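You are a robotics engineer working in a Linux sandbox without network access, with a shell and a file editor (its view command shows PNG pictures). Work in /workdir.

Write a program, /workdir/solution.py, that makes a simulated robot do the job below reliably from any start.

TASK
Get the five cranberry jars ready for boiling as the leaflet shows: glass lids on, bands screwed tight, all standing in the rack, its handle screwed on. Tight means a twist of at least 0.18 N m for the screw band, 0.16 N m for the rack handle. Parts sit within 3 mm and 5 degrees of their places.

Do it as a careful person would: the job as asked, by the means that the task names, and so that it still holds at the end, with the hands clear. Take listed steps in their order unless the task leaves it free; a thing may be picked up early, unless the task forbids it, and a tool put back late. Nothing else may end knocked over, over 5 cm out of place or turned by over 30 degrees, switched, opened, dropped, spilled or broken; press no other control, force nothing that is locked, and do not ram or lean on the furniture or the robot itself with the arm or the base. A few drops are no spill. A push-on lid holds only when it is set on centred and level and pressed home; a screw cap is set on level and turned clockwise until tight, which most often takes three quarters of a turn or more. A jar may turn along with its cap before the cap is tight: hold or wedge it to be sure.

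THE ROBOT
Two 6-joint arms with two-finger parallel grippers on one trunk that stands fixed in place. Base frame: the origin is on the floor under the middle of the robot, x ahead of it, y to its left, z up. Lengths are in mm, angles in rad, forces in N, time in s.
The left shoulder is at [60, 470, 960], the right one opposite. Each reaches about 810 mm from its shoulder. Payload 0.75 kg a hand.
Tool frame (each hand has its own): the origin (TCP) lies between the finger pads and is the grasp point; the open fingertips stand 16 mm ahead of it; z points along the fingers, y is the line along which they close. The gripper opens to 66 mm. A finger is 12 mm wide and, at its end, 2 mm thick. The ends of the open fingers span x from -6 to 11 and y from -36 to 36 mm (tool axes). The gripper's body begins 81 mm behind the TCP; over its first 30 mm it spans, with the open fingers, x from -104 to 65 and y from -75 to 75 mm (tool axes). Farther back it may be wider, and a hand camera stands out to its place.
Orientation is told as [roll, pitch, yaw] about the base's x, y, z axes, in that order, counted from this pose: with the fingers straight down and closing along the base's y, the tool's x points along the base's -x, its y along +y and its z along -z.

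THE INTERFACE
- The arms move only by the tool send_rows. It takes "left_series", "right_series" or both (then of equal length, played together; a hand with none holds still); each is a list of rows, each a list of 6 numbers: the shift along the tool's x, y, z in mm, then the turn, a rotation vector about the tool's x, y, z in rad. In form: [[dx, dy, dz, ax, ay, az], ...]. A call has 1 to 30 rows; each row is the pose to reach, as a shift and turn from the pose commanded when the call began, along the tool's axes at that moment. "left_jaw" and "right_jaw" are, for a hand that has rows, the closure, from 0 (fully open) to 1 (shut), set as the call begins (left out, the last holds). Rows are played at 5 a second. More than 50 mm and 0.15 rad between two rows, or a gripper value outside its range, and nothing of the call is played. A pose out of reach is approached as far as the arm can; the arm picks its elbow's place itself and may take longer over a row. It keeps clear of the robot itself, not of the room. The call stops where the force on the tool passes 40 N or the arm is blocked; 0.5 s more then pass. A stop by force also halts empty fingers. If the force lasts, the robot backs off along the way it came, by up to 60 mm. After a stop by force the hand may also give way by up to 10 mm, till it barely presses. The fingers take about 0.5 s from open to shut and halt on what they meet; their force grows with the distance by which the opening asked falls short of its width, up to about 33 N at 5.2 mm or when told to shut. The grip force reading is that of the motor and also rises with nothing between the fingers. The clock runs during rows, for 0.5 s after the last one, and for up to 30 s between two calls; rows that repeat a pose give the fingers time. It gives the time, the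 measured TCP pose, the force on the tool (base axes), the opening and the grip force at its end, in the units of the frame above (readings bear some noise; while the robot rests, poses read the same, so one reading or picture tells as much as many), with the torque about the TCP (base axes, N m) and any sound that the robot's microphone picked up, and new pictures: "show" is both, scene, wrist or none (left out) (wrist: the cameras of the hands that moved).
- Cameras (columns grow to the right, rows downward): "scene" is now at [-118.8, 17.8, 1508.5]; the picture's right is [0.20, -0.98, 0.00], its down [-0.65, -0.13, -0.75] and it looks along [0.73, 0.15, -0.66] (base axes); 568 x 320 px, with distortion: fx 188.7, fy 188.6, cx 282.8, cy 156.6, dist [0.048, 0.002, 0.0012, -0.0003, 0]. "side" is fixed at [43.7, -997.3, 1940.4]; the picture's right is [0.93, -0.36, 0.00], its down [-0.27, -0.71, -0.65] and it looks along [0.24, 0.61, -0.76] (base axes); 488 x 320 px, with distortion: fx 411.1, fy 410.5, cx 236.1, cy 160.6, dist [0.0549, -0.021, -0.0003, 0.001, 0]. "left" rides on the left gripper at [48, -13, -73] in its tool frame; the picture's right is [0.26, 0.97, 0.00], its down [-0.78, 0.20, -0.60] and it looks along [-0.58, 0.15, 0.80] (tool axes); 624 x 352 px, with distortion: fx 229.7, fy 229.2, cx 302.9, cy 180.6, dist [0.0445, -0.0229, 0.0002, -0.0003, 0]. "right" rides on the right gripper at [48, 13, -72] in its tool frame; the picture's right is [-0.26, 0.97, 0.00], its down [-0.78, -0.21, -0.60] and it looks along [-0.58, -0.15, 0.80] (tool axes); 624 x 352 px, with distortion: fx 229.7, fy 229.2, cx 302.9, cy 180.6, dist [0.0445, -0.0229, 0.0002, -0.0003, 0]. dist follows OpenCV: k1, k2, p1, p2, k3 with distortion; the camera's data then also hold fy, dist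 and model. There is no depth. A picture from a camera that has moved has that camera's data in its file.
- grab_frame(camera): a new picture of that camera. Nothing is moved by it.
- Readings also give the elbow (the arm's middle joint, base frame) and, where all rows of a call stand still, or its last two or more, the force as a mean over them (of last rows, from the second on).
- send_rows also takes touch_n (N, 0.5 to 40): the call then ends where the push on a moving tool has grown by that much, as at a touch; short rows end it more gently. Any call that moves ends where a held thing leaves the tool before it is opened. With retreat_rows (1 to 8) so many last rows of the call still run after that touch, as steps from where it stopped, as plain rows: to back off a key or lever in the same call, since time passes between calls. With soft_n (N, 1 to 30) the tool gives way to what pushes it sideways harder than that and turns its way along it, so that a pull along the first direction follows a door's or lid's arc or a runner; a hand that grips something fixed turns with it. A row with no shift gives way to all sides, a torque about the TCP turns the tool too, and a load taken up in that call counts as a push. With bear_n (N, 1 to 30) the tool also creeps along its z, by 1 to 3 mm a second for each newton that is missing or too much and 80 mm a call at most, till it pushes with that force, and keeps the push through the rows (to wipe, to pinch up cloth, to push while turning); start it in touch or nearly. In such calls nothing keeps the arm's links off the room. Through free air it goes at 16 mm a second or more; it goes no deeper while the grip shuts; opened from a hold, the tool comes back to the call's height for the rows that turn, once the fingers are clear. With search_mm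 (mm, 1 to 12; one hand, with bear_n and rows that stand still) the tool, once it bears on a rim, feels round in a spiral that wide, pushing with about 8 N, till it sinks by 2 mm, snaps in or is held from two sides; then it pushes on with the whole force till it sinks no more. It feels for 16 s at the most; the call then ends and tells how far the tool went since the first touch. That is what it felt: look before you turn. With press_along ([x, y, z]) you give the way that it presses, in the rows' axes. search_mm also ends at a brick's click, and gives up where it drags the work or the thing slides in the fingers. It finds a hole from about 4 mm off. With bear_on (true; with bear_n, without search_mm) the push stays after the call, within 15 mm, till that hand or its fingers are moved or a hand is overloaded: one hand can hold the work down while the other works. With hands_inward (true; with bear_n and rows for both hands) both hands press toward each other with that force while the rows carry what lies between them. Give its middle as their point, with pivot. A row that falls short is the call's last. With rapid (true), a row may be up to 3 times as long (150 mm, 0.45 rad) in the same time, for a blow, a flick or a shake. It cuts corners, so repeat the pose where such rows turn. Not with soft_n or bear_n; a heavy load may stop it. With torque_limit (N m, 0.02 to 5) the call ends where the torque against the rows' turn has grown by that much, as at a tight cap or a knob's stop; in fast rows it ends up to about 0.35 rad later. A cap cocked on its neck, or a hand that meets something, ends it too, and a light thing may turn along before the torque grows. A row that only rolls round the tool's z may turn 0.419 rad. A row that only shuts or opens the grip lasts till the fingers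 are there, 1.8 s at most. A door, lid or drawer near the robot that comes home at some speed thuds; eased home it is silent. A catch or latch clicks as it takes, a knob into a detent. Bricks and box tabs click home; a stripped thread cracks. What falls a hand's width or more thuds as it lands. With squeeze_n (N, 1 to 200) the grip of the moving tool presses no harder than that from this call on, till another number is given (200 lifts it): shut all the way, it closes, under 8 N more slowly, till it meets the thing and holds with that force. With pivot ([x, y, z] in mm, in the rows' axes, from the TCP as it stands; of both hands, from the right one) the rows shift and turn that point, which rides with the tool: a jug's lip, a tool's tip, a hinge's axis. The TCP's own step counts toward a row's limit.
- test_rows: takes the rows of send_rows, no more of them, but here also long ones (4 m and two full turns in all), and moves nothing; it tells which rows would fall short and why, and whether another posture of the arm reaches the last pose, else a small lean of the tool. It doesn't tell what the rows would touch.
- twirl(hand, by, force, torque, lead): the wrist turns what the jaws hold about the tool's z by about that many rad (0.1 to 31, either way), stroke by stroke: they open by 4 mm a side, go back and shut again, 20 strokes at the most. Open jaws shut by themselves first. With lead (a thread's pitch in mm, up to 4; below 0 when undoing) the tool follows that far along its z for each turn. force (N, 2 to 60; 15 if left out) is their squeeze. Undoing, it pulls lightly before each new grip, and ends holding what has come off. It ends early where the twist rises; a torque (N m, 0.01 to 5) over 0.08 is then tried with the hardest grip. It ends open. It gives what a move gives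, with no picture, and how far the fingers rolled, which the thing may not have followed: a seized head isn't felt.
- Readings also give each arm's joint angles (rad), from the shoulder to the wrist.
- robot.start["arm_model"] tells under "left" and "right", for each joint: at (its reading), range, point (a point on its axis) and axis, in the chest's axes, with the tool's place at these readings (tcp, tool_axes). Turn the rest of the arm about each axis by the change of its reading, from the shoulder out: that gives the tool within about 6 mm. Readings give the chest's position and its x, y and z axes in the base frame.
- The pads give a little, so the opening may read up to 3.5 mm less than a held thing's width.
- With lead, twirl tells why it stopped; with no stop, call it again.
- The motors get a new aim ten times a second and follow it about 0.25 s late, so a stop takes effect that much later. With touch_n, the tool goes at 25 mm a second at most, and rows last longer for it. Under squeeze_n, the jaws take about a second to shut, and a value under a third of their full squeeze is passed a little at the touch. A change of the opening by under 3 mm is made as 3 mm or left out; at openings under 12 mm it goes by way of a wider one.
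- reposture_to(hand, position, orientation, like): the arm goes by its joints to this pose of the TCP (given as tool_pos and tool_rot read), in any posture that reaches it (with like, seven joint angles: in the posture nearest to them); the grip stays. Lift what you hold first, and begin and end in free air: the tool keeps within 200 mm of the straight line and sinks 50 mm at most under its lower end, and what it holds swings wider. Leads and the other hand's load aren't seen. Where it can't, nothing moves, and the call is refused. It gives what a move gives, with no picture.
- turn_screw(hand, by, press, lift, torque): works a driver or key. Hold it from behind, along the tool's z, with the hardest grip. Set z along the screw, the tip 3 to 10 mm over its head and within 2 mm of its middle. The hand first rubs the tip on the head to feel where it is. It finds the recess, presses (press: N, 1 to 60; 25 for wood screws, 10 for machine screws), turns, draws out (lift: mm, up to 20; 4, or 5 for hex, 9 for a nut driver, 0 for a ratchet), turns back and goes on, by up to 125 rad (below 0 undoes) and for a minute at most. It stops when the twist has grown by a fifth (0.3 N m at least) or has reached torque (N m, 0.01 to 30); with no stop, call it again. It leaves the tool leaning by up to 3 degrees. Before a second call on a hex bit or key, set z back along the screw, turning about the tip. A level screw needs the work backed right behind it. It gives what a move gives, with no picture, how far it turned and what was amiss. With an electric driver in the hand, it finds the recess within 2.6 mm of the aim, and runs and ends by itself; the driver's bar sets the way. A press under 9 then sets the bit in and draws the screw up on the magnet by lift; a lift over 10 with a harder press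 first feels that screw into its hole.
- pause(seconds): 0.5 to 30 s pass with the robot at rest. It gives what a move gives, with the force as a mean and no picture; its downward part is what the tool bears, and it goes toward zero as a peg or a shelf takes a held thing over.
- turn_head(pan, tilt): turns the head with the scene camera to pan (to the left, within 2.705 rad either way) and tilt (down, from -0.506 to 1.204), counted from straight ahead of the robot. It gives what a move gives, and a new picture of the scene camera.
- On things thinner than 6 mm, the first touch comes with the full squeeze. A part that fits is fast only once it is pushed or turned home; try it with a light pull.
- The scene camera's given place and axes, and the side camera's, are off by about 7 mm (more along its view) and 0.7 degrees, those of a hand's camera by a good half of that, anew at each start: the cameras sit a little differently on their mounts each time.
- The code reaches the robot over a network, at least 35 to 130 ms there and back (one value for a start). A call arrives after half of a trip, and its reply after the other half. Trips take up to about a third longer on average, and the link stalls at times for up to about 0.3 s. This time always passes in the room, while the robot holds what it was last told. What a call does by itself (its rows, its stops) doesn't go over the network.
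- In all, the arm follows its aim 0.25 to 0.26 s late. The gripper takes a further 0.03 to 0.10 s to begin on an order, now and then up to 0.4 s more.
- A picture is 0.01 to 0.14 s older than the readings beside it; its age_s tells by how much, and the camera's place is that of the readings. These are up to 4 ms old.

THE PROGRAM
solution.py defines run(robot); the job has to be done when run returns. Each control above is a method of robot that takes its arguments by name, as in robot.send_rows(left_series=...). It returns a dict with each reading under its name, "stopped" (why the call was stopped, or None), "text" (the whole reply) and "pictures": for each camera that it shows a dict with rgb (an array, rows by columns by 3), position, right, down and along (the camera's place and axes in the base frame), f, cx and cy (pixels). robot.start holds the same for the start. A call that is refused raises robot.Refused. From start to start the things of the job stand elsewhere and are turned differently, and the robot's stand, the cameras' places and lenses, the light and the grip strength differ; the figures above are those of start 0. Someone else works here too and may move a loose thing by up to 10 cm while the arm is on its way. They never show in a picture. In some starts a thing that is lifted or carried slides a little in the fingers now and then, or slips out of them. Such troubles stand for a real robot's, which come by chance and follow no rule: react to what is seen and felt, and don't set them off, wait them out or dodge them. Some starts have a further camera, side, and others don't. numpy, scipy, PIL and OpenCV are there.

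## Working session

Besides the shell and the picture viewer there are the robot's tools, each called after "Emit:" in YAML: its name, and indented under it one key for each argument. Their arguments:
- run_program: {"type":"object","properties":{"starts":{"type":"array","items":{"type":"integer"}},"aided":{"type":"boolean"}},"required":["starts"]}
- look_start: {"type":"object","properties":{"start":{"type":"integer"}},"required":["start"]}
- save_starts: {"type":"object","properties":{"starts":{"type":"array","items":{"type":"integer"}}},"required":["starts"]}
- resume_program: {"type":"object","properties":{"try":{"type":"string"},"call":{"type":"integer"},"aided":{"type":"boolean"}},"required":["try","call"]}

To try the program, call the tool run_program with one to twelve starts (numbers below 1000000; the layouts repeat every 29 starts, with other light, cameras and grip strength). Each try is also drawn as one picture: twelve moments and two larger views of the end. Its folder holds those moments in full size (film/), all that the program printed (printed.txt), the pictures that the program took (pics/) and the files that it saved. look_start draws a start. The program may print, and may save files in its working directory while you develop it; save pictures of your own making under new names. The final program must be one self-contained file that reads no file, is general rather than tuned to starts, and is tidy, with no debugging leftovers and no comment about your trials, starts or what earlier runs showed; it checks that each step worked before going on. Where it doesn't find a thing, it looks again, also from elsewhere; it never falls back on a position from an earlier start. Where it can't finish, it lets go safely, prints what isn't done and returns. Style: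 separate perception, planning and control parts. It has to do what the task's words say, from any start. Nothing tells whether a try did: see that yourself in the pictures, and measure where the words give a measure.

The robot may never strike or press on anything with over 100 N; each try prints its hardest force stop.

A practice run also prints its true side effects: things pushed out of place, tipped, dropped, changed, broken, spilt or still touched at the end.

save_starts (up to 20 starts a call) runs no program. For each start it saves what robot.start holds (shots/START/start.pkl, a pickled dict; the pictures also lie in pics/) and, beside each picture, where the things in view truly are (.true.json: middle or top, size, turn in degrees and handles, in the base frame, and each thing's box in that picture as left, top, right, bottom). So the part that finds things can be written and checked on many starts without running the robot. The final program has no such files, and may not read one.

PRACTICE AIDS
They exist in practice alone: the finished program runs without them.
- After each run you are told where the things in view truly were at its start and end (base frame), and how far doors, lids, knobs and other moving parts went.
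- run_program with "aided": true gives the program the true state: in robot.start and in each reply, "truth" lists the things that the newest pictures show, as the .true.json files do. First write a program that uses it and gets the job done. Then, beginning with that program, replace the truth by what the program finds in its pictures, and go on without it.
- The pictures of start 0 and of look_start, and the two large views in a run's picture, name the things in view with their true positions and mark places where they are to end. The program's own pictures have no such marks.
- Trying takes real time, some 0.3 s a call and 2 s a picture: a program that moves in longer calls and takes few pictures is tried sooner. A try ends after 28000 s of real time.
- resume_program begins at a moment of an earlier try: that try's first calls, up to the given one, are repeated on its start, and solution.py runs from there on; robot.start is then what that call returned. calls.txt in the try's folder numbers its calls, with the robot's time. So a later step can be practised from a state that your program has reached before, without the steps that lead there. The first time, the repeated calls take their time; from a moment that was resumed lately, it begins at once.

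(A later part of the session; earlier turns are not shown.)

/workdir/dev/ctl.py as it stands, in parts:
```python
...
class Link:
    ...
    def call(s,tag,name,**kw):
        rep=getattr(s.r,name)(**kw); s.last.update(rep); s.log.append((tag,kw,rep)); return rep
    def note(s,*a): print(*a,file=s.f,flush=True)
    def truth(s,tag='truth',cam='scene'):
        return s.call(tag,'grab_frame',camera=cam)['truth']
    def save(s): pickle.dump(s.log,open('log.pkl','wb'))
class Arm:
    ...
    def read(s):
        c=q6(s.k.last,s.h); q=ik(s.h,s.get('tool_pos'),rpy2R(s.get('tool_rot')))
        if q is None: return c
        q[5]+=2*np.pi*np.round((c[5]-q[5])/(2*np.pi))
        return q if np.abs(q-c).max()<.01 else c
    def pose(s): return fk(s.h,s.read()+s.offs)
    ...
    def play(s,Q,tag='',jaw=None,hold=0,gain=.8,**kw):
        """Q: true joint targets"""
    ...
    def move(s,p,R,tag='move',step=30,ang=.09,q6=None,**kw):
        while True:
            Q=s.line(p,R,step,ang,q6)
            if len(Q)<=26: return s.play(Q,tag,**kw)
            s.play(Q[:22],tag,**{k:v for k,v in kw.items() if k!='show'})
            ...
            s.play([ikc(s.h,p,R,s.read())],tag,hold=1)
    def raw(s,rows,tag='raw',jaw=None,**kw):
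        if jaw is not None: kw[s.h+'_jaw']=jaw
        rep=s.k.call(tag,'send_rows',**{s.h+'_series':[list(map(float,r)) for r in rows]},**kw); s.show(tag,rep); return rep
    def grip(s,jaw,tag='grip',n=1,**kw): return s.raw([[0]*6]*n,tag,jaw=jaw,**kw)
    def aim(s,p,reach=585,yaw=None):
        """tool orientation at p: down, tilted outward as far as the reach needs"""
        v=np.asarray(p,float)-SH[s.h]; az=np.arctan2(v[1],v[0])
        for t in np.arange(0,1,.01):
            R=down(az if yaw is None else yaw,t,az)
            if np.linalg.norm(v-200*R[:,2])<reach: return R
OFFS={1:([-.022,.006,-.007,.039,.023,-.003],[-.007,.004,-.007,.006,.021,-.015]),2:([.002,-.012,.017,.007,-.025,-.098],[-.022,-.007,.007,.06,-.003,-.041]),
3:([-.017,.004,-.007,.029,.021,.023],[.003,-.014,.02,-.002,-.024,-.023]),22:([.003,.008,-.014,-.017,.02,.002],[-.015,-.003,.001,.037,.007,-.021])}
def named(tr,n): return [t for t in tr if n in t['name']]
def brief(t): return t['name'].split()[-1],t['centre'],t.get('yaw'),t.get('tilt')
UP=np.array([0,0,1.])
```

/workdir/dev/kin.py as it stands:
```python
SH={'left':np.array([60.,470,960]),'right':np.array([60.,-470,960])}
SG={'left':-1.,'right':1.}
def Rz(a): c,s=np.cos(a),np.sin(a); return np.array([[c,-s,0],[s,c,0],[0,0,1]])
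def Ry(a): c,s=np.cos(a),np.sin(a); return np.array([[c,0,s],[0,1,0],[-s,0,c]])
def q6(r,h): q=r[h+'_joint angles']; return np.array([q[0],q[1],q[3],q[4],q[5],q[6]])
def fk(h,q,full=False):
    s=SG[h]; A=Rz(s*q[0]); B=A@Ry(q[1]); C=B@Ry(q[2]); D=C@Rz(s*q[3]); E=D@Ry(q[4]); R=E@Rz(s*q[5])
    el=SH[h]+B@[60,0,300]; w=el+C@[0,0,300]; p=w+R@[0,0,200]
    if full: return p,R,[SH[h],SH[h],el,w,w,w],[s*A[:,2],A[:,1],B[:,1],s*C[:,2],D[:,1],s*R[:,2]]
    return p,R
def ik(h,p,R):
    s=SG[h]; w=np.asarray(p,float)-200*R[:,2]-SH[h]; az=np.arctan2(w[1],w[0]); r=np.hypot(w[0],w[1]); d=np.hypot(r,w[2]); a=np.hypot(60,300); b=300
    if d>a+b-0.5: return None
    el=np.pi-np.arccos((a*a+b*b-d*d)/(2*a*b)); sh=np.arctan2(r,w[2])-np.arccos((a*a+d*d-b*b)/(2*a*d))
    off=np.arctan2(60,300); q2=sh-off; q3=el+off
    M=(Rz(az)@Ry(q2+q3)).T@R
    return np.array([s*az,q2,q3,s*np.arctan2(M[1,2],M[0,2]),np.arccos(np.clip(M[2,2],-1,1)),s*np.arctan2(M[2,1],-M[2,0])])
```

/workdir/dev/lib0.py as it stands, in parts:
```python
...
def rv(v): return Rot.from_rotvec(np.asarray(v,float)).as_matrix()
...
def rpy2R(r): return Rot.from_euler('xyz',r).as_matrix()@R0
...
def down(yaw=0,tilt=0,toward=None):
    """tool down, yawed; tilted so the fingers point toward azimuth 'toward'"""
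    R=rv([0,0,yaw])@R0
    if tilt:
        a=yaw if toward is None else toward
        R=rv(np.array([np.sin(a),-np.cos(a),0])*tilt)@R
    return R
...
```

Emit:
run_program:
  starts: [1]
  aided: true

```text
start 1: the program ran to its end; ended at 80 s after 56 calls; force stops 0; side effects: none; picture: runs/007_start1/film.png
truly, at the start (base frame, mm): preserving rack middle [572.0, 94.0, 756.0], turned -94.0 degrees; cranberry jar middle [623.0, 375.0, 785.0], turned -90.0 degrees; glass sealing lid middle [623.0, -89.0, 757.0], turned -90.0 degrees; cranberry jar middle [623.0, 289.0, 785.0], turned -90.0 degrees; glass sealing lid middle [646.0, -251.0, 757.0], turned 96.0 degrees; cranberry jar middle [535.0, 461.0, 785.0], turned -90.0 degrees; glass sealing lid middle [552.0, -249.0, 757.0], turned -126.0 degrees; cranberry jar middle [535.0, 375.0, 785.0], turned -90.0 degrees; glass sealing lid middle [535.0, -89.0, 757.0], turned -90.0 degrees; cranberry jar middle [535.0, 289.0, 785.0], turned -90.0 degrees; glass sealing lid middle [637.0, -173.0, 757.0], turned -180.0 degrees; screw band middle [447.0, 375.0, 761.0], turned -90.0 degrees; screw band middle [455.0, 282.0, 761.0], turned -138.0 degrees; screw band middle [447.0, -89.0, 761.0], turned -90.0 degrees; screw band middle [447.0, -175.0, 761.0], turned -90.0 degrees; screw band middle [447.0, -261.0, 761.0], turned -90.0 degrees
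truly, at the end (base frame, mm): preserving rack middle [307.0, 4.0, 756.0], turned -106.0 degrees; cranberry jar middle [623.0, 375.0, 785.0], turned -90.0 degrees; glass sealing lid middle [623.0, -89.0, 757.0], turned -90.0 degrees; cranberry jar middle [623.0, 289.0, 785.0], turned -90.0 degrees; glass sealing lid middle [646.0, -251.0, 757.0], turned 96.0 degrees; cranberry jar middle [535.0, 461.0, 785.0], turned -90.0 degrees; glass sealing lid middle [552.0, -249.0, 757.0], turned -126.0 degrees; cranberry jar middle [535.0, 375.0, 785.0], turned -90.0 degrees; glass sealing lid middle [535.0, -89.0, 757.0], turned -90.0 degrees; cranberry jar middle [311.0, -68.0, 783.0], turned -134.0 degrees; glass sealing lid middle [637.0, -173.0, 757.0], turned -180.0 degrees; screw band middle [447.0, 375.0, 761.0], turned -90.0 degrees; screw band middle [455.0, 282.0, 761.0], turned -138.0 degrees; screw band middle [447.0, -89.0, 761.0], turned -90.0 degrees; screw band middle [447.0, -175.0, 761.0], turned -90.0 degrees; screw band middle [447.0, -261.0, 761.0], turned -90.0 degrees
```

```bash
cd /workdir; cat runs/007_start1/trace.txt | cut -c1-260; ls runs/007_start1/pics
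```

```text
1 move r t5.0 p [ 275.6 -431.8 1036.3] rpy [-0.007  0.025  0.243] F [2.3, 2.9, 2.1] T [0.01, -0.09, -0.07] w 66.0 0.0 
2 move r t7.9 p [ 247.  -558.7 1049.7] rpy [ 0.004 -0.011 -0.008] F [-2.0, 1.5, -2.2] T [-0.01, 0.0, -0.03] w 66.0 0.0 
3 move l t12.9 p [ 299.   448.6 1045.1] rpy [ 0.005  0.009 -0.004] F [3.4, -0.8, 1.6] T [0.0, 0.06, 0.07] w 66.0 0.1 
[{'name': 'preserving rack', 'centre': [572.0, 94.0, 756.0], 'size': [208.0, 208.0, 22.0], 'yaw': -94.0, 'tilt': 0, 'foot_top_z': [745.0, 767.0]}]
6 move l t18.1 p [573.8  93.6 858.8] rpy [ 0.002 -0.282 -0.634] F [-7.5, 5.3, -0.1] T [-0.01, 0.01, 0.07] w 32.9 0.1 
7 move l t19.1 p [572.1  93.3 800.7] rpy [-0.001 -0.267 -0.636] F [0.0, -0.5, 1.3] T [0.03, -0.02, 0.04] w 32.9 0.0 
8 settle l t20.1 p [571.7  93.4 796.6] rpy [-0.001 -0.267 -0.636] F [9.0, -6.5, -2.4] T [0.03, 0.07, -0.04] w 32.9 0.0 
9 settle l t21.0 p [570.6  94.4 796.8] rpy [ 0.    -0.26  -0.635] F [4.2, -3.2, -2.9] T [-0.02, -0.01, -0.07] w 32.9 0.0 
10 settle l t22.0 p [573.8  93.3 801.9] rpy [ 0.005 -0.28  -0.635] F [10.1, -7.3, -2.4] T [0.05, 0.06, -0.05] w 32.9 0.1 
11 settle l t22.9 p [573.2  93.4 801.8] rpy [ 0.001 -0.275 -0.633] F [-5.4, 4.4, -0.3] T [0.02, -0.01, 0.05] w 32.9 0.0 
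13 move l t24.3 p [571.4  94.4 768.4] rpy [ 0.002 -0.27  -0.635] F [0.8, -0.7, 0.7] T [0.03, 0.06, -0.04] w 32.9 0.0 
14 settle l t25.3 p [571.7  92.8 769.4] rpy [-0.005 -0.261 -0.63 ] F [-8.6, 6.6, 1.5] T [-0.02, -0.04, 0.05] w 32.9 0.1 
15 settle l t26.2 p [571.8  93.4 767.2] rpy [-0.001 -0.27  -0.638] F [10.0, -7.3, -2.3] T [0.02, 0.09, 0.07] w 32.9 0.2 
16 grip l t27.6 p [572.   93.9 767.2] rpy [ 0.004 -0.272 -0.642] F [9.1, -8.0, -0.2] T [-0.12, 0.19, -0.03] w 21.4 32.6 
17 drag l t32.5 p [327.9  94.8 768. ] rpy [ 0.006 -0.02  -0.944] F [6.8, -3.1, -0.6] T [0.0, -0.04, -0.02] w 21.2 32.5 
18 drag l t34.9 p [3.094e+02 2.000e-01 7.687e+02] rpy [ 0.     0.015 -1.087] F [0.0, 10.3, 4.2] T [0.01, -0.17, 0.17] w 20.9 32.8 
19 grip l t35.9 p [303.3  -3.7 766.1] rpy [-0.002  0.017 -1.099] F [0.1, 6.4, 2.0] T [0.03, -0.03, 0.13] w 33.6 1.5 
20 move l t37.6 p [295.3  -8.3 883.7] rpy [-0.012  0.013 -1.12 ] F [1.5, -0.2, -2.4] T [-0.03, -0.02, 0.02] w 32.9 0.1 
21 move l t40.8 p [396.8 330.8 944.9] rpy [ 0.01   0.016 -0.008] F [3.2, -0.5, -0.9] T [-0.03, -0.01, -0.07] w 32.9 0.1 
{'name': 'preserving rack', 'centre': [306.0, 7.0, 756.0], 'size': [208.0, 208.0, 22.0], 'yaw': -106.0, 'tilt': 0, 'foot_top_z': [745.0, 767.0]}
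well [308.47786427 -63.95674872 748.5       ]
('jar', [535.0, 289.0, 785.0], -90.0, 0)
23 move l t42.6 p [539.3 285.  879.5] rpy [-0.002 -0.013 -0.359] F [-6.1, 1.7, -1.0] T [-0.04, -0.03, 0.06] w 66.0 0.1 
24 move l t43.6 p [539.4 287.5 843.3] rpy [-0.001 -0.    -0.369] F [-0.1, -0.7, 1.3] T [-0.01, 0.06, 0.08] w 66.0 0.2 
25 settle l t44.5 p [539.3 288.5 841.2] rpy [ 0.002  0.003 -0.361] F [0.0, -0.3, 1.2] T [-0.1, -0.05, -0.08] w 66.0 0.0 
26 settle l t45.5 p [537.9 287.6 838.4] rpy [-0.003  0.003 -0.37 ] F [6.0, -2.3, -1.6] T [0.06, 0.06, 0.05] w 66.0 0.0 
27 settle l t46.4 p [538.3 288.2 841.5] rpy [ 0.001  0.004 -0.365] F [-0.5, 0.1, -2.0] T [-0.05, -0.03, -0.07] w 66.0 0.1 
28 settle l t47.4 p [539.1 288.7 841.9] rpy [ 0.004 -0.002 -0.358] F [7.4, -2.9, -2.1] T [-0.03, 0.07, -0.07] w 66.0 0.1 
30 move l t48.8 p [539.1 288.4 802.2] rpy [ 0.003 -0.004 -0.367] F [0.3, 1.1, 0.9] T [0.08, 0.06, 0.02] w 66.0 0.1 
31 settle l t49.7 p [538.1 287.6 801.6] rpy [-0.001  0.008 -0.36 ] F [-6.0, 1.7, 1.3] T [0.02, -0.07, -0.05] w 66.0 0.1 
32 settle l t50.7 p [538.3 287.7 800. ] rpy [ 0.001  0.001 -0.368] F [5.3, -2.0, -2.1] T [-0.02, 0.05, 0.11] w 66.0 0.0 
33 grip l t52.0 p [538.3 288.  800.2] rpy [ 0.     0.    -0.372] F [4.2, -2.2, 0.4] T [-0.04, -0.03, -0.02] w 53.1 32.7 
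('jar', [535.0, 289.0, 785.0], -90.0, 0)
34 move l t53.8 p [539.2 287.4 899. ] rpy [ 0.     0.01  -0.358] F [1.0, 0.0, -4.5] T [-0.02, -0.04, -0.05] w 53.1 33.1 
{'name': 'cranberry jar', 'centre': [536.0, 288.0, 883.0], 'size': [54.0, 54.0, 68.0], 'yaw': -89.0, 'tilt': 1, 'foot_top_z': [849.0, 918.0]}
held [ 3.06616094 -0.53730668 16.03954175]
35 move l t57.5 p [304.9 -66.4 898.9] rpy [ 0.003 -0.078 -1.143] F [-3.2, 9.7, -2.1] T [-0.03, 0.0, 0.05] w 53.1 32.8 
36 move l t58.8 p [314.1 -62.8 828.7] rpy [ 0.002 -0.081 -1.129] F [1.4, -1.0, -0.2] T [0.05, 0.0, 0.08] w 53.1 32.9 
37 settle l t59.8 p [310.7 -65.  825. ] rpy [-0.    -0.081 -1.139] F [-3.6, 9.3, -1.0] T [-0.01, -0.06, 0.04] w 53.1 32.7 
38 settle l t60.7 p [310.4 -65.3 825. ] rpy [-0.    -0.081 -1.135] F [-2.3, 6.0, -1.2] T [0.05, -0.03, -0.04] w 53.1 32.5 
39 settle l t61.7 p [310.3 -66.4 828.6] rpy [-1.000e-03 -8.300e-02 -1.131e+00] F [1.3, -3.9, -4.3] T [0.09, 0.02, -0.07] w 53.1 33.1 
40 settle l t62.6 p [308.7 -64.8 824.9] rpy [-0.003 -0.076 -1.138] F [4.2, -8.6, -3.7] T [0.02, 0.08, 0.07] w 53.1 33.0 
{'name': 'cranberry jar', 'centre': [307.0, -58.0, 807.0], 'size': [54.0, 54.0, 68.0], 'yaw': -134.0, 'tilt': 4, 'foot_top_z': [770.0, 843.0]} off [-1.47786427  5.95674872 58.5       ]
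42 settle l t63.6 p [311.7 -72.  829.8] rpy [ 0.002 -0.085 -1.132] F [-3.7, 10.5, -2.2] T [-0.06, -0.04, -0.06] w 53.1 33.1 
43 settle l t64.6 p [309.3 -70.9 824.9] rpy [-0.002 -0.072 -1.142] F [-2.7, 6.3, -1.7] T [-0.05, -0.06, 0.05] w 53.1 32.8 
44 settle l t65.5 p [310.4 -71.5 824.3] rpy [-1.000e-03 -7.900e-02 -1.135e+00] F [3.3, -8.3, -3.8] T [-0.03, -0.04, -0.08] w 53.1 33.2 
45 settle l t66.5 p [312.4 -72.7 832.9] rpy [ 0.004 -0.088 -1.133] F [1.7, -4.3, -3.9] T [0.08, -0.03, -0.02] w 53.1 32.8 
off [ 2.52213573 -3.04325128 66.5       ] 5
47 lower18 l t67.9 p [308.9 -68.4 809.3] rpy [-0.003 -0.064 -1.139] F [-3.3, 6.0, -1.0] T [0.01, -0.01, 0.03] w 53.1 32.5 
48 lower10 l t68.7 p [309.9 -70.7 809.7] rpy [-0.003 -0.076 -1.132] F [-6.9, 13.7, 0.4] T [0.1, 0.06, -0.1] w 53.1 33.1 
49 lower4 l t69.6 p [310.6 -72.4 802.8] rpy [ 0.    -0.085 -1.137] F [-1.3, 0.8, 3.4] T [0.25, 0.26, 0.07] w 53.1 33.2 
50 lower0 l t70.4 p [311.  -73.5 801.8] rpy [ 0.    -0.093 -1.138] F [1.1, -5.3, 7.8] T [0.35, 0.29, 0.07] w 53.1 32.5 
51 lower-4 l t71.3 p [311.2 -73.7 801.5] rpy [-0.    -0.09  -1.137] F [-4.3, 8.1, 5.4] T [0.1, 0.2, 0.09] w 53.1 33.3 
52 lower-8 l t72.5 p [311.7 -74.9 800.8] rpy [-0.003 -0.095 -1.139] F [-0.5, -1.6, 15.8] T [0.25, 0.49, 0.11] w 53.1 33.1 
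off [ 2.52213573 -4.04325128 34.5       ] 0
54 grip l t73.9 p [313.3 -68.2 782.6] rpy [ 0.    -0.065 -1.136] F [2.9, -5.4, 7.2] T [0.03, 0.32, 0.02] w 66.0 0.1 
55 move l t76.0 p [310.2 -71.2 898.8] rpy [ 0.004 -0.079 -1.136] F [-3.3, 7.1, -0.9] T [-0.02, -0.07, -0.04] w 66.0 0.0 
{'name': 'cranberry jar', 'centre': [311.0, -68.0, 783.0], 'size': [54.0, 54.0, 68.0], 'yaw': -134.0, 'tilt': 0, 'foot_top_z': [749.0, 817.0]} off [ 2.52213573 -4.04325128 34.5       ] [{'name': 'preserving rack', 'centre': [307.0, 4.0, 756.0], 'size': [208.0,
56 move l t80.2 p [299.6 450.8 996.6] rpy [-0.001  0.011 -0.002] F [0.3, -0.1, -1.9] T [-0.06, -0.03, -0.08] w 66.0 0.1 
000_left.json
000_left.png
000_right.json
000_right.png
000_scene.json
000_scene.png
000_side.json
000_side.png
005_scene.json
005_scene.png
006_scene.json
006_scene.png
014_left.json
014_left.png
019_left.json
019_left.png
020_left.json
020_left.png
020_scene.json
020_scene.png
021_left.json
021_left.png
021_scene.json
021_scene.png
023_left.json
023_left.png
026_scene.json
026_scene.png
034_left.json
034_left.png
038_left.json
038_left.png
040_left.json
040_left.png
040_scene.json
040_scene.png
048_left.json
048_left.png
054_left.json
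054_left.png
062_left.json
062_left.png
064_left.json
064_left.png
064_scene.json
064_scene.png
```

View /workdir/runs/007_start1/film.png

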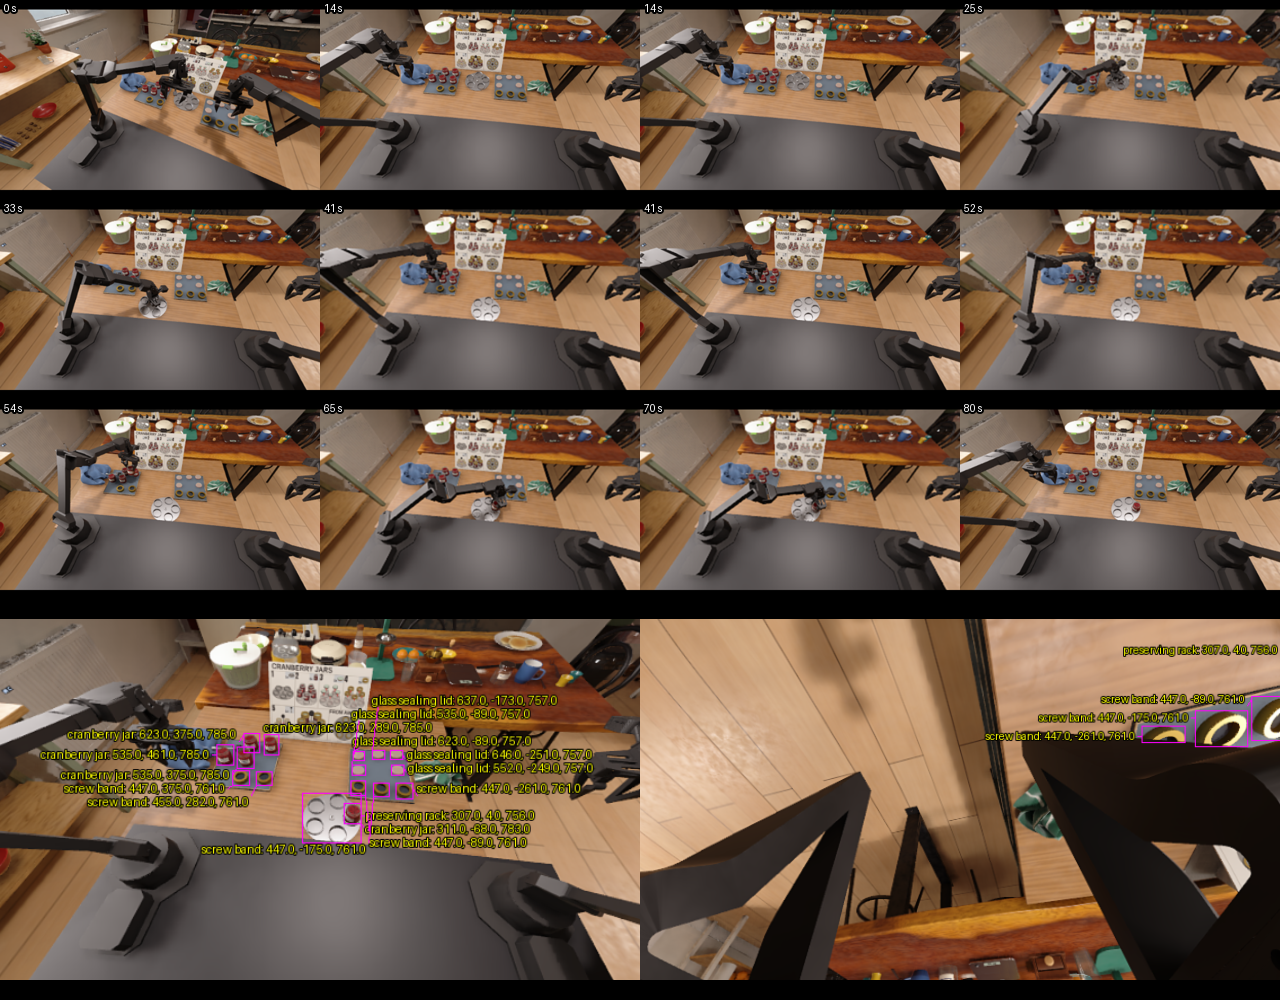

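```bash
cd /workdir
python3 - <<'E'
s=open('/workdir/dev/ctl.py').read()
s=s.replace("    def raw(s,",'''    def wristq(s,p,at,free=(1,3,4)):
        q=s.read()+s.offs; free=list(free)
        for _ in range(3):
            t,R,O,A=fk(s.h,q,True); t=t+R@at; J=np.array([np.cross(A[j],t-O[j]) for j in free]).T
            q[free]+=np.linalg.solve(J[:len(free)],(p-t)[:len(free)])
        return q
    def at(s,at): p,R=s.pose(); return p+R@at
    def fine(s,p,at=np.zeros(3),tol=.5,n=3,tag='fine'):
        for _ in range(n):
            if np.linalg.norm((s.at(at)-p)[:2])<tol: break
            s.play([s.wristq(p,at,(3,4))],tag,hold=1,gain=.5)
    def sink(s,p,at=np.zeros(3),step=4,tag='sink',**kw):
        a=s.at(at); n=max(1,int(np.ceil(np.linalg.norm(p-a)/step)))
        return s.play([s.wristq(a+(p-a)*(i+1)/n,at) for i in range(n)],tag,**kw)
    def raw(s,''')
open('/workdir/dev/ctl.py','w').write(s)
E
cat > dev/e5.py <<'E'
np.set_printoptions(suppress=True,precision=2)
def run(robot):
    k=Link(robot)
    try: job(k)
    finally: k.save()
def near(tr,n,p): return min(named(tr,n),key=lambda t:np.linalg.norm(np.array(t['centre'][:2])-p[:2]))
def job(k):
    A=Arm(k,'right',OFFS[1][1]); tr=k.truth(); tip=np.array([3.8,0,15.2])
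    def rep(tag,cam='right'):
        tr=k.truth(tag,cam); k.note('   ',tag,[brief(t) for t in tr if np.linalg.norm(np.array(t['centre'][:2])-[307,4])<110]); return tr
    J=np.array(near(tr,'jar',np.array([311,-68]))['centre'])+[0,0,34]
    for name,where,gz in (('lid',[535,-89],4),('band',[447,-175],6)):
        c=np.array(near(tr,name,np.array(where))['centre']); g=np.r_[c[:2],751+gz]
        R=A.aim(g+[0,0,80],reach=595); p=g-R@tip
        A.move(p+90*UP,R,jaw=0); A.move(p+25*UP,R,step=20); A.fine(g+25*UP,tip); k.call('hover','grab_frame',camera='right')
        A.sink(g,tip,step=6); A.fine(g,tip); A.grip(1,n=3,show='wrist'); k.note(brief(near(k.last['truth'],name,c)))
        p,R=A.pose(); foot=R.T@(np.r_[c[:2],751]-p); axis=R.T@UP; k.note('foot',foot,'axis',axis)
        A.move(p+110*UP,R,step=20,show='wrist'); k.note(brief(near(k.last['truth'],name,c)),A.at(foot))
        az=np.arctan2(*(J-SH['right'])[1::-1]); az0=np.arctan2(*(c-SH['right'])[1::-1]); R=rv([0,0,az-az0])@R
        top=J+[0,0,0 if name=='lid' else 6]
        A.move(top+50*UP-R@foot,R); A.move(top+12*UP-R@foot,R,step=15); A.fine(top+12*UP,foot); k.note('foot',A.at(foot)); tr2=rep('over')
        d=np.array(near(tr2,name,J)['centre'])-A.at(foot); k.note('d',d); foot=foot+A.pose()[1].T@(d*[1,1,0])
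        A.fine(top+12*UP,foot); A.sink(top+3*UP,foot); A.fine(top,foot); rep('low')
        A.sink(top-(14 if name=='lid' else 22)*UP,foot,step=3,hold=1); k.note('foot',A.at(foot)); rep('down')
        A.grip(0,n=3); p,R=A.pose(); A.move(p+60*UP,R,step=15); rep('left')
    A.move([250,-400,950],down(0)); rep('end','scene')
E
cat dev/lib0.py dev/kin.py dev/ctl.py dev/e5.py > solution.py; tail -3 runs/007_start1/calls.txt | cut -c1-200
```

```text
54 73.9 s send_rows
55 76.0 s send_rows
56 80.2 s send_rows
```

Emit:
resume_program:
  try: "007_start1"
  call: 56
  aided: true

```text
start 1: the program ran to its end; ended at 146 s after 60 calls; force stops 0; side effects: none; picture: runs/008_start1/film.png
truly, at the start (base frame, mm): preserving rack middle [572.0, 94.0, 756.0], turned -94.0 degrees; cranberry jar middle [623.0, 375.0, 785.0], turned -90.0 degrees; glass sealing lid middle [623.0, -89.0, 757.0], turned -90.0 degrees; cranberry jar middle [623.0, 289.0, 785.0], turned -90.0 degrees; glass sealing lid middle [646.0, -251.0, 757.0], turned 96.0 degrees; cranberry jar middle [535.0, 461.0, 785.0], turned -90.0 degrees; glass sealing lid middle [552.0, -249.0, 757.0], turned -126.0 degrees; cranberry jar middle [535.0, 375.0, 785.0], turned -90.0 degrees; glass sealing lid middle [535.0, -89.0, 757.0], turned -90.0 degrees; cranberry jar middle [535.0, 289.0, 785.0], turned -90.0 degrees; glass sealing lid middle [637.0, -173.0, 757.0], turned -180.0 degrees; screw band middle [447.0, 375.0, 761.0], turned -90.0 degrees; screw band middle [455.0, 282.0, 761.0], turned -138.0 degrees; screw band middle [447.0, -89.0, 761.0], turned -90.0 degrees; screw band middle [447.0, -175.0, 761.0], turned -90.0 degrees; screw band middle [447.0, -261.0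, 761.0], turned -90.0 degrees
truly, at the end (base frame, mm): preserving rack middle [307.0, 4.0, 756.0], turned -106.0 degrees; cranberry jar middle [623.0, 375.0, 785.0], turned -90.0 degrees; glass sealing lid middle [623.0, -89.0, 757.0], turned -90.0 degrees; cranberry jar middle [623.0, 289.0, 785.0], turned -90.0 degrees; glass sealing lid middle [646.0, -251.0, 757.0], turned 96.0 degrees; cranberry jar middle [535.0, 461.0, 785.0], turned -90.0 degrees; glass sealing lid middle [552.0, -249.0, 757.0], turned -126.0 degrees; cranberry jar middle [535.0, 375.0, 785.0], turned -90.0 degrees; glass sealing lid middle [311.0, -68.0, 817.0], turned -77.0 degrees; cranberry jar middle [311.0, -67.0, 783.0], turned -140.0 degrees; glass sealing lid middle [637.0, -173.0, 757.0], turned -180.0 degrees; screw band middle [447.0, 375.0, 761.0], turned -90.0 degrees; screw band middle [455.0, 282.0, 761.0], turned -138.0 degrees; screw band middle [447.0, -89.0, 761.0], turned -90.0 degrees; screw band middle [311.0, -67.0, 821.0], turned -70.0 degrees; screw band middle [447.0, -261.0, 761.0], turned -90.0 degrees
```

```bash
cd /workdir; cat runs/008_start1/trace.txt | cut -c1-260; ls runs/008_start1/pics | grep png | tr '\n' ' '
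```

```text
2 move r t84.8 p [534.5 -86.5 863.3] rpy [-0.01 -0.1   0.68] F [-6.6, -7.0, -0.2] T [-0.05, -0.01, 0.07] w 66.0 0.1 
3 move r t86.3 p [535.7 -86.6 795.2] rpy [ 0.01 -0.1   0.67] F [-7.4, -5.6, 0.5] T [0.0, -0.1, -0.01] w 66.0 0.1 
4 fine r t87.2 p [535.8 -87.9 794.8] rpy [ 0.   -0.09  0.67] F [-7.9, -6.5, 0.2] T [0.05, -0.03, 0.02] w 66.0 0.0 
5 fine r t88.2 p [536.8 -88.3 788.7] rpy [-0.   -0.1   0.67] F [5.1, 4.7, -0.9] T [0.01, 0.06, 0.07] w 66.0 0.1 
6 fine r t89.2 p [536.3 -88.8 788.6] rpy [-0.   -0.09  0.67] F [-5.3, -3.8, 0.2] T [0.04, -0.04, 0.02] w 66.0 0.1 
8 sink r t90.6 p [537.1 -87.7 771.7] rpy [ 0.   -0.09  0.67] F [-6.3, -4.9, 1.4] T [-0.1, 0.02, 0.03] w 66.0 0.0 
9 grip r t91.9 p [537.4 -86.9 771.2] rpy [ 0.01 -0.1   0.67] F [-7.4, -6.2, 1.2] T [0.0, -0.07, -0.08] w 47.1 33.3 
('lid', [535.0, -89.0, 758.0], -90.0, 0)
foot [ 5.15 -0.27 19.81] axis [-0.1   0.01 -1.  ]
10 move r t93.7 p [538.  -86.8 886.2] rpy [ 0.01 -0.11  0.66] F [-5.6, -5.2, -0.6] T [0.01, 0.05, 0.02] w 47.1 33.4 
('lid', [535.0, -89.0, 871.0], -90.0, 1) [535.79 -88.74 865.95]
11 move r t95.9 p [312.2 -67.1 885.4] rpy [ 0.01 -0.09  1.01] F [2.4, 5.7, -1.6] T [-0.09, 0.01, 0.01] w 47.1 33.0 
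12 move r t97.0 p [313.2 -65.9 850.4] rpy [ 0.01 -0.1   1.  ] F [2.0, 0.1, 1.8] T [-0.02, 0.04, 0.04] w 47.1 32.4 
13 fine r t98.0 p [312.2 -65.1 849.5] rpy [ 0.01 -0.1   0.99] F [0.4, -1.2, 0.9] T [0.0, 0.05, 0.05] w 47.1 33.4 
14 fine r t98.9 p [312.  -65.5 849.1] rpy [ 0.01 -0.1   0.99] F [0.5, 0.9, 0.4] T [0.05, 0.03, -0.01] w 47.1 33.2 
15 fine r t99.9 p [313.1 -65.9 848.8] rpy [ 0.  -0.1  1. ] F [-0.7, -0.5, 1.8] T [0.01, 0.03, -0.04] w 47.1 33.4 
foot [311.52 -68.64 828.58]
    over [('rack', [307.0, 4.0, 756.0], -106.0, 0), ('lid', [312.0, -71.0, 835.0], -71.0, 0), ('jar', [311.0, -68.0, 783.0], -134.0, 0)]
d [ 0.48 -2.36  6.42]
17 fine r t100.9 p [313.  -64.2 848.4] rpy [ 0.01 -0.11  0.99] F [-0.2, -1.3, 1.0] T [-0.07, 0.0, 0.05] w 47.1 33.7 
18 fine r t101.8 p [310.6 -62.5 848.3] rpy [ 0.03 -0.11  0.98] F [-1.5, -0.9, 0.6] T [-0.01, -0.01, -0.01] w 47.1 32.7 
19 fine r t102.8 p [311.7 -63.1 848.3] rpy [ 0.02 -0.11  0.98] F [-0.9, -1.4, 0.8] T [0.06, -0.02, -0.05] w 47.1 33.6 
20 sink r t104.0 p [313.7 -62.2 841.5] rpy [ 0.01 -0.12  0.99] F [1.1, 0.3, 1.5] T [-0.02, 0.06, 0.02] w 47.1 32.9 
21 fine r t104.9 p [310.8 -65.1 838.7] rpy [ 0.01 -0.09  0.98] F [-0.8, -2.7, 0.4] T [0.01, -0.07, 0.04] w 47.1 33.4 
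22 fine r t105.8 p [311.9 -63.8 838.2] rpy [ 0.01 -0.1   0.98] F [-2.1, -2.7, 0.3] T [-0.09, -0.03, 0.06] w 47.1 32.7 
23 fine r t106.8 p [312.8 -62.3 837.9] rpy [ 0.01 -0.11  0.98] F [0.4, -1.4, 0.6] T [-0.09, -0.01, 0.05] w 47.1 33.0 
    low [('rack', [307.0, 4.0, 756.0], -106.0, 0), ('lid', [312.0, -67.0, 823.0], -72.0, 1), ('jar', [311.0, -68.0, 783.0], -134.0, 0)]
25 sink r t108.6 p [314.  -61.5 834.2] rpy [ 0.01 -0.11  0.99] F [-4.3, -8.5, 18.9] T [-0.5, -0.1, -0.09] w 47.1 33.2 
foot [312.85 -66.37 813.96]
    down [('rack', [307.0, 4.0, 756.0], -106.0, 0), ('lid', [313.0, -66.0, 820.0], -72.0, 1), ('jar', [312.0, -67.0, 783.0], -135.0, 1)]
27 grip r t110.9 p [314.2 -61.6 834.5] rpy [ 0.01 -0.11  0.99] F [-0.3, 0.7, 0.6] T [0.0, 0.04, 0.0] w 66.0 0.0 
28 move r t112.2 p [313.  -60.7 881.3] rpy [ 0.02 -0.09  0.99] F [0.5, 0.0, -2.6] T [0.03, 0.02, 0.03] w 66.0 0.1 
    left [('rack', [307.0, 4.0, 756.0], -106.0, 0), ('lid', [312.0, -66.0, 817.0], -79.0, 0), ('jar', [311.0, -66.0, 783.0], -140.0, 0)]
30 move r t114.0 p [ 448.7 -175.   860. ] rpy [ 0.   -0.01  0.65] F [-5.0, -3.8, 0.8] T [0.07, 0.03, -0.07] w 66.0 0.1 
31 move r t115.4 p [ 450.8 -172.8  799.6] rpy [-0.    0.    0.64] F [-0.2, -0.7, 1.3] T [-0.03, 0.07, 0.03] w 66.0 0.0 
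32 fine r t116.3 p [ 447.8 -173.4  796.8] rpy [0.   0.01 0.64] F [-3.0, -1.3, 0.7] T [-0.01, -0.07, 0.04] w 66.0 0.1 
33 fine r t117.3 p [ 451.5 -170.9  796.5] rpy [ 0.   -0.01  0.64] F [1.7, 0.6, 0.4] T [-0.02, 0.05, -0.04] w 66.0 0.1 
34 fine r t118.2 p [ 448.6 -174.   796.1] rpy [-0.    0.01  0.64] F [-0.6, -0.8, 0.3] T [-0.01, -0.04, -0.04] w 66.0 0.0 
36 sink r t119.9 p [ 449.1 -173.7  771.4] rpy [-0.    0.01  0.65] F [-3.5, -2.0, 1.1] T [-0.03, 0.07, -0.08] w 66.0 0.1 
37 fine r t120.8 p [ 450.6 -172.3  770.8] rpy [-0.    0.    0.65] F [-1.6, -0.9, 2.3] T [-0.06, 0.05, -0.07] w 66.0 0.0 
38 fine r t121.8 p [ 450.6 -172.2  770.7] rpy [-0.    0.    0.65] F [-1.8, -2.0, 0.1] T [-0.05, 0.07, -0.04] w 66.0 0.0 
39 fine r t122.7 p [ 449.5 -173.4  770.4] rpy [-0.    0.01  0.64] F [-3.2, -2.7, 1.2] T [0.04, -0.1, 0.01] w 66.0 0.1 
40 grip r t124.1 p [ 448.9 -172.8  770.5] rpy [-0.    0.01  0.64] F [-2.1, -2.1, 1.3] T [-0.04, 0.02, 0.05] w 54.7 33.2 
('band', [447.0, -175.0, 761.0], -90.0, 0)
foot [ 2.57 -0.61 19.52] axis [ 0.02 -0.   -1.  ]
41 move r t125.8 p [ 449.2 -172.7  882.5] rpy [0.   0.01 0.65] F [-0.4, -0.7, -2.1] T [0.04, 0.03, 0.01] w 54.7 33.9 
('band', [447.0, -175.0, 873.0], -90.0, 0) [ 447.42 -174.8   863.  ]
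42 move r t127.6 p [312.7 -65.3 892.5] rpy [0.   0.01 1.  ] F [-4.2, -4.1, -0.8] T [0.03, -0.07, 0.03] w 54.7 32.6 
43 move r t128.7 p [312.2 -64.8 855.2] rpy [-0.    0.01  1.  ] F [1.4, -0.1, 1.9] T [-0.01, 0.06, -0.02] w 54.7 32.7 
44 fine r t129.7 p [311.8 -64.9 854.8] rpy [-0.    0.01  1.  ] F [0.5, 1.0, 1.6] T [0.0, 0.06, -0.04] w 54.7 33.0 
foot [310.86 -67.57 835.3 ]
    over [('rack', [307.0, 4.0, 756.0], -106.0, 0), ('lid', [312.0, -66.0, 817.0], -79.0, 0), ('jar', [311.0, -66.0, 783.0], -140.0, 0), ('band', [311.0, -70.0, 845.0], -70.0, 0)]
d [ 0.14 -2.43  9.7 ]
46 fine r t130.7 p [312.1 -63.8 854.2] rpy [0.   0.01 1.  ] F [1.7, 0.2, 1.0] T [-0.07, -0.03, 0.09] w 54.7 32.8 
47 fine r t131.7 p [311.5 -63.6 853.6] rpy [0.   0.01 1.  ] F [1.5, 1.6, 1.2] T [-0.03, 0.0, 0.04] w 54.7 33.0 
48 fine r t132.6 p [311.3 -63.7 853.4] rpy [0.   0.01 1.  ] F [0.8, 0.4, 1.3] T [-0.12, -0.02, 0.07] w 54.7 33.0 
49 sink r t133.6 p [312.2 -62.  845.7] rpy [-0.  0.  1.] F [1.0, 1.1, 0.9] T [-0.08, 0.0, 0.02] w 54.7 32.7 
50 fine r t134.5 p [310.7 -63.1 843.7] rpy [0.   0.01 1.  ] F [1.3, 1.1, 0.7] T [-0.04, -0.03, 0.06] w 54.7 33.3 
51 fine r t135.5 p [310.6 -63.1 843.6] rpy [0.   0.01 1.  ] F [-1.2, -2.6, 2.5] T [0.04, -0.09, -0.02] w 54.7 32.9 
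52 fine r t136.4 p [311.6 -63.8 843.5] rpy [-0.    0.01  1.  ] F [-1.2, -2.8, 0.8] T [0.0, 0.05, 0.02] w 54.7 32.9 
    low [('rack', [307.0, 4.0, 756.0], -106.0, 0), ('lid', [312.0, -66.0, 817.0], -79.0, 0), ('jar', [311.0, -66.0, 783.0], -140.0, 0), ('band', [311.0, -68.0, 834.0], -69.0, 0)]
54 sink r t138.8 p [312.4 -61.3 831. ] rpy [-0.    0.01  1.  ] F [-5.3, -8.5, 16.3] T [-0.16, 0.02, 0.01] w 54.7 33.3 
foot [311.5  -66.43 811.55]
    down [('rack', [307.0, 4.0, 756.0], -106.0, 0), ('lid', [311.0, -67.0, 818.0], -77.0, 1), ('jar', [311.0, -67.0, 783.0], -140.0, 1), ('band', [311.0, -66.0, 821.0], -70.0, 1)]
56 grip r t141.1 p [312.7 -61.5 831.2] rpy [-0.    0.01  1.  ] F [-0.2, 0.0, -0.5] T [0.0, 0.06, 0.02] w 65.8 0.0 
57 move r t142.4 p [312.1 -61.2 879.6] rpy [0.   0.02 1.  ] F [0.5, 0.5, -2.6] T [0.01, -0.07, 0.0] w 65.8 0.2 
    left [('rack', [307.0, 4.0, 756.0], -106.0, 0), ('lid', [311.0, -68.0, 817.0], -77.0, 0), ('jar', [311.0, -67.0, 783.0], -140.0, 0), ('band', [311.0, -67.0, 821.0], -70.0, 0)]
59 move r t145.5 p [ 250.9 -399.3  947.3] rpy [-0.01  0.02  0.01] F [3.1, 0.9, 0.4] T [-0.02, -0.04, 0.06] w 65.8 0.1 
    end [('rack', [307.0, 4.0, 756.0], -106.0, 0), ('lid', [311.0, -68.0, 817.0], -77.0, 0), ('jar', [311.0, -67.0, 783.0], -140.0, 0), ('band', [311.0, -67.0, 821.0], -70.0, 0)]
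071_scene.png 078_right.png 080_right.png 082_right.png 089_right.png 098_right.png 101_right.png 104_right.png 111_right.png 117_right.png 118_right.png 123_right.png 132_right.png 134_right.png 137_right.png 140_scene.png 
```

```bash
cd /workdir; cat > dev/t14.py <<'E'
import sys; sys.path.insert(0,'dev')
exec(open('dev/lib0.py').read()); exec(open('dev/kin.py').read()); exec(open('dev/ctl.py').read())
np.set_printoptions(suppress=True,linewidth=220,precision=1)
L=pickle.load(open('runs/007_start1/log.pkl','rb'))+pickle.load(open('runs/008_start1/log.pkl','rb'))[1:]
h='right'
r=L[0][2]; q=ik(h,r[h+'_tool_pos'],rpy2R(r[h+'_tool_rot'])); p,R=fk(h,q-[0,.013,.008,0,0,0]); qp=q; cp=q
for i,(tag,kw,r) in enumerate(L):
    if h+'_series' not in kw: continue
    row=np.array(kw[h+'_series'][-1]); p=p+R@row[:3]; R=R@rv(row[3:])
    c=ik(h,p,R); q=ik(h,r[h+'_tool_pos'],rpy2R(r[h+'_tool_rot']))
    if c is None: print(i-56,tag,'unreach'); continue
    print(i-56,tag.ljust(5),'dcmd',(c-cp)*1000,'dq',(q-qp)*1000,'lag',(q-c)*1000); cp=c; qp=q
E
python3 dev/t14.py
```

```text
-55 move  dcmd [-724.9 -781.3  797.   -18.2  -40.4 -950.6] dq [-722.3 -769.4  796.4  -14.3  -43.4 -954.3] lag [ 2.5 11.9 -0.5  3.9 -3.  -3.7]
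-54 move  dcmd [-636.5  -50.2  -24.5   19.2   35.4 -393.5] dq [-633.8  -65.6    2.2   16.5   30.6 -382.6] lag [ 5.3 -3.5 26.2  1.2 -7.8  7.1]
2 move  dcmd [ 1138.8  1550.3 -1583.4   -11.2   -73.    456. ] dq [ 1132.7  1561.  -1580.8   -14.9   -72.6   442.8] lag [-0.8  7.3 28.7 -2.5 -7.4 -6. ]
3 move  dcmd [ -13.3   52.9  137.6   11.8 -177.9   -0.3] dq [  -6.4   57.2  114.5   15.7 -168.9    2.4] lag [ 6.1 11.6  5.6  1.4  1.6 -3.3]
4 fine  dcmd [  0.  -0.   0. -10.  -0.  -0.] dq [ -0.1   7.2 -13.3  -5.1  14.2   2.2] lag [ 5.9 18.8 -7.7  6.3 15.8 -1.1]
5 fine  dcmd [ 0.  0.  0. -2. -5.  0.] dq [  0.1   1.2  18.3  -5.1 -26.5  -0.4] lag [ 6.  20.  10.6  3.2 -5.6 -1.5]
6 fine  dcmd [ 0.   0.   0.   5.4 -2.   0. ] dq [-0.1 -0.8  1.6 -0.2  2.2  2. ] lag [ 5.9 19.3 12.2 -2.4 -1.4  0.4]
8 sink  dcmd [ -0.   37.1   2.2   3.2 -34.7   0. ] dq [ -0.4  35.8 -14.6   2.9 -20.3   0.9] lag [ 5.6 18.  -4.6 -2.7 13.1  1.3]
9 grip  dcmd [0. 0. 0. 0. 0. 0.] dq [-0.9  0.3  1.4  5.3 -5.8 -2.5] lag [ 4.7 18.3 -3.2  2.5  7.2 -1.2]
10 move  dcmd [   0.9  -48.9 -288.1    0.1  325.1    6.3] dq [  -0.2  -64.5 -255.9   -1.1  308.4    6.9] lag [ 3.5  2.6 29.   1.3 -9.5 -0.6]
11 move  dcmd [ 341.7 -670.2 1213.2    3.9 -535.7  -23.1] dq [ 334.3 -642.  1183.     3.1 -521.   -21.8] lag [-3.8 30.9 -1.1  0.5  5.2  0.6]
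12 move  dcmd [   1.1   77.    41.7   -0.1 -104.8   24.8] dq [   0.1   49.9   46.4   -1.  -108.3   16.4] lag [-4.7  3.7  3.5 -0.5  1.6 -7.8]
13 fine  dcmd [ 0.   0.  -0.   4.8 -0.   0. ] dq [ 0.5  1.3  1.3  6.3 -3.8  3.7] lag [-4.2  5.   4.8  1.1 -2.1 -4.1]
14 fine  dcmd [ 0.  -0.   0.  -5.5  0.  -0. ] dq [ 0.3 -0.1  1.6 -1.3 -0.5  1.1] lag [-3.8  4.9  6.4  5.3 -2.6 -3. ]
15 fine  dcmd [ 0.  0.  0. -3. -4. -0.] dq [ 0.9  1.1 -0.9 -9.2 -0.   0.4] lag [-3.   6.1  5.5 -0.9  1.4 -2.6]
17 fine  dcmd [ 0.   0.  -0.  15.9 -9.2  0. ] dq [-0.7  0.8  0.8  8.1 -8.9  5.3] lag [-3.7  6.9  6.3 -8.6  1.7  2.7]
18 fine  dcmd [ 0.  -0.   0.   6.9 -2.2  0. ] dq [ 0.6  0.   0.6 16.1 -2.2 -1.2] lag [-3.1  6.9  6.9  0.7  1.7  1.4]
19 fine  dcmd [  0.    0.   -0.  -13.2   0.   -0. ] dq [ 0.2  0.2 -0.5 -7.8  0.6 -1. ] lag [-2.9  7.1  6.4  6.1  2.3  0.4]
20 sink  dcmd [ -0.1  20.4  -0.   -2.1 -11.6   0. ] dq [  0.1  13.4   2.9  -8.  -22.   -1.2] lag [-2.7  0.1  9.4  0.2 -8.1 -0.7]
21 fine  dcmd [-0.   0.   0.   7.  10.   0.1] dq [ 0.5  5.7 -1.   3.7 18.1  4.4] lag [-2.2  5.7  8.4 -3.1  0.   3.6]
22 fine  dcmd [  0.   -0.   -0.   -0.  -14.2   0. ] dq [-0.2  1.3  0.4 -0.3 -9.6 -0.2] lag [-2.4  7.   8.8 -3.3  4.6  3.4]
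23 fine  dcmd [ 0.  0.  0. -0. -4.  0.] dq [ 0.1  1.3 -0.4 -0.2 -8.9 -0.9] lag [-2.3  8.3  8.4 -3.5 -0.3  2.5]
25 sink  dcmd [  0.   39.    0.1   0.1 -16.6  -0. ] dq [-0.   9.5 -2.7 -3.7 -7.6  1.2] lag [ -2.4 -21.2   5.5  -7.2   8.7   3.8]
27 grip  dcmd [0. 0. 0. 0. 0. 0.] dq [ 1.1 -0.4 -0.5 -5.   1.   2.3] lag [ -1.2 -21.6   5.  -12.2   9.8   6.1]
28 move  dcmd [  -1.3 -113.7  -80.    -1.   162.     0.7] dq [ -1.1 -59.1 -74.9  11.1 156.7  -4.5] lag [-1.  33.  10.  -0.1  4.5  0.9]
30 move  dcmd [-366.7  131.2 -120.5  -18.1   98.8  -21.7] dq [-362.1  100.9  -99.8  -16.4   80.4  -19.1] lag [  3.6   2.6  30.8   1.6 -13.9   3.5]
31 move  dcmd [  10.4  108.7   49.2   -1.1 -142.    15.7] dq [   2.5  109.9   24.9   -4.1 -128.7   14.2] lag [-4.3  3.8  6.5 -1.3 -0.6  2.1]
32 fine  dcmd [0.  0.  0.  5.3 4.7 0. ] dq [0.5 4.4 2.5 6.2 6.  0.1] lag [-3.9  8.1  9.  -0.4  0.8  2.1]
33 fine  dcmd [  0.    0.   -0.   -7.  -13.3  -0.1] dq [  0.2   1.   -0.5  -1.8 -22.5  -1.8] lag [-3.7  9.2  8.5  4.7 -8.4  0.4]
34 fine  dcmd [-0.  -0.   0.  -3.3 13.3  0. ] dq [ 0.1 -0.5  2.3 -4.2 17.3  0.3] lag [-3.6  8.7 10.7  3.8 -4.4  0.6]
36 sink  dcmd [ -0.   53.    0.   -0.  -56.7   0. ] dq [  0.6  50.3   0.1  -2.6 -47.4   0.5] lag [-2.9  6.  10.8  1.2  4.9  1.1]
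37 fine  dcmd [ 0.   0.   0.   2.8 -7.1 -0. ] dq [ -0.4   1.1  -0.1   2.2 -11.   -1.5] lag [-3.3  7.1 10.7  0.5  1.  -0.4]
38 fine  dcmd [ 0.  -0.   0.  -0.   5.1  0. ] dq [ 0.2  0.4 -0.3 -0.  -0.   0.2] lag [-3.1  7.5 10.4  0.5 -4.1 -0.2]
39 fine  dcmd [ 0.   0.   0.  -0.   3.4  0. ] dq [-0.6  1.3 -1.1  0.3  8.7  0.2] lag [-3.7  8.8  9.3  0.8  1.3 -0.1]
40 grip  dcmd [0. 0. 0. 0. 0. 0.] dq [ 0.9  0.6 -1.6  2.5  3.   0.4] lag [-2.9  9.4  7.7  3.3  4.3  0.4]
41 move  dcmd [   1.1 -201.2  -91.9    1.   258.6   -0.6] dq [  -0.4 -184.8  -78.2    0.6  253.9   -4. ] lag [-4.4 25.8 21.4  2.9 -0.4 -3. ]
42 move  dcmd [360.7 -30.4  56.    1.7   6.3   2.4] dq [360.2 -49.   48.9   0.1   7.1   3.1] lag [-5.   7.2 14.4  1.4  0.3 -2.4]
43 move  dcmd [   1.3   50.2   65.2   -0.2 -102.     0.1] dq [   2.5   48.7   50.2   -2.5 -100.8    6.1] lag [-3.8  5.7 -0.6 -1.   1.5  3.6]
44 fine  dcmd [ 0.   0.   0.  -0.   4.7  0. ] dq [ 0.6 -0.3  2.1  0.  -1.7 -1.4] lag [-3.2  5.3  1.4 -0.9 -4.9  2.2]
46 fine  dcmd [ 0.   0.   0.   5.3 -9.7  0. ] dq [-0.1  2.4 -2.   2.1 -3.4 -1.1] lag [-3.4  7.7 -0.6 -4.1  1.4  1.1]
47 fine  dcmd [ 0.   0.  -0.   3.5 -2.5  0. ] dq [ 1.3  0.5  1.4 -0.  -1.9  1.3] lag [-2.1  8.2  0.9 -7.6  2.   2.4]
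48 fine  dcmd [ 0.   0.   0.   0.  -3.1 -0. ] dq [ 0.2 -0.3  1.2 -0.  -1.   0.3] lag [-1.8  7.9  2.1 -7.6  4.2  2.7]
49 sink  dcmd [  0.1  18.7  -0.    0.  -13.7  -0. ] dq [  0.5  14.8   1.9  -0.2 -20.7   0.7] lag [-1.5  4.   4.1 -7.8 -2.8  3.4]
50 fine  dcmd [-0.   0.  -0.  -0.   6.9  0. ] dq [-0.4  2.3  3.6  4.7  1.  -1.6] lag [-1.9  6.3  7.7 -3.1 -8.8  1.7]
51 fine  dcmd [ 0.  -0.  -0.  -4.8 -5.3 -0.1] dq [ 0.2 -0.   0.4 -0.  -0.4  0.2] lag [-1.7  6.3  8.   1.8 -3.8  2. ]
52 fine  dcmd [ 0.   0.   0.  -5.1 -3.6 -0. ] dq [ 0.8  0.   0.3 -9.  -0.2  2. ] lag [-1.   6.4  8.4 -2.1 -0.4  4. ]
54 sink  dcmd [  0.2  49.6   0.5   5.5 -36.4   0. ] dq [ -0.2  28.5  -4.8   4.5 -21.7  -2.2] lag [ -1.4 -14.7   3.   -3.1  14.2   1.8]
56 grip  dcmd [0. 0. 0. 0. 0. 0.] dq [ 0.9 -0.3 -0.2 -4.6  0.6  3.1] lag [ -0.5 -15.    2.8  -7.7  14.8   4.9]
57 move  dcmd [  -0.7 -110.9  -77.2   -0.2  156.5    0.2] dq [ -0.5 -64.4 -62.8   5.2 136.1  -1.7] lag [-0.3 31.5 17.3 -2.3 -5.6  2.9]
59 move  dcmd [-673.2 -951.4  994.2   -2.6  -12.7  341.1] dq [-664.1 -971.5  979.6    0.1  -13.6  334. ] lag [ 8.8 11.3  2.7  0.3 -6.5 -4.2]
```

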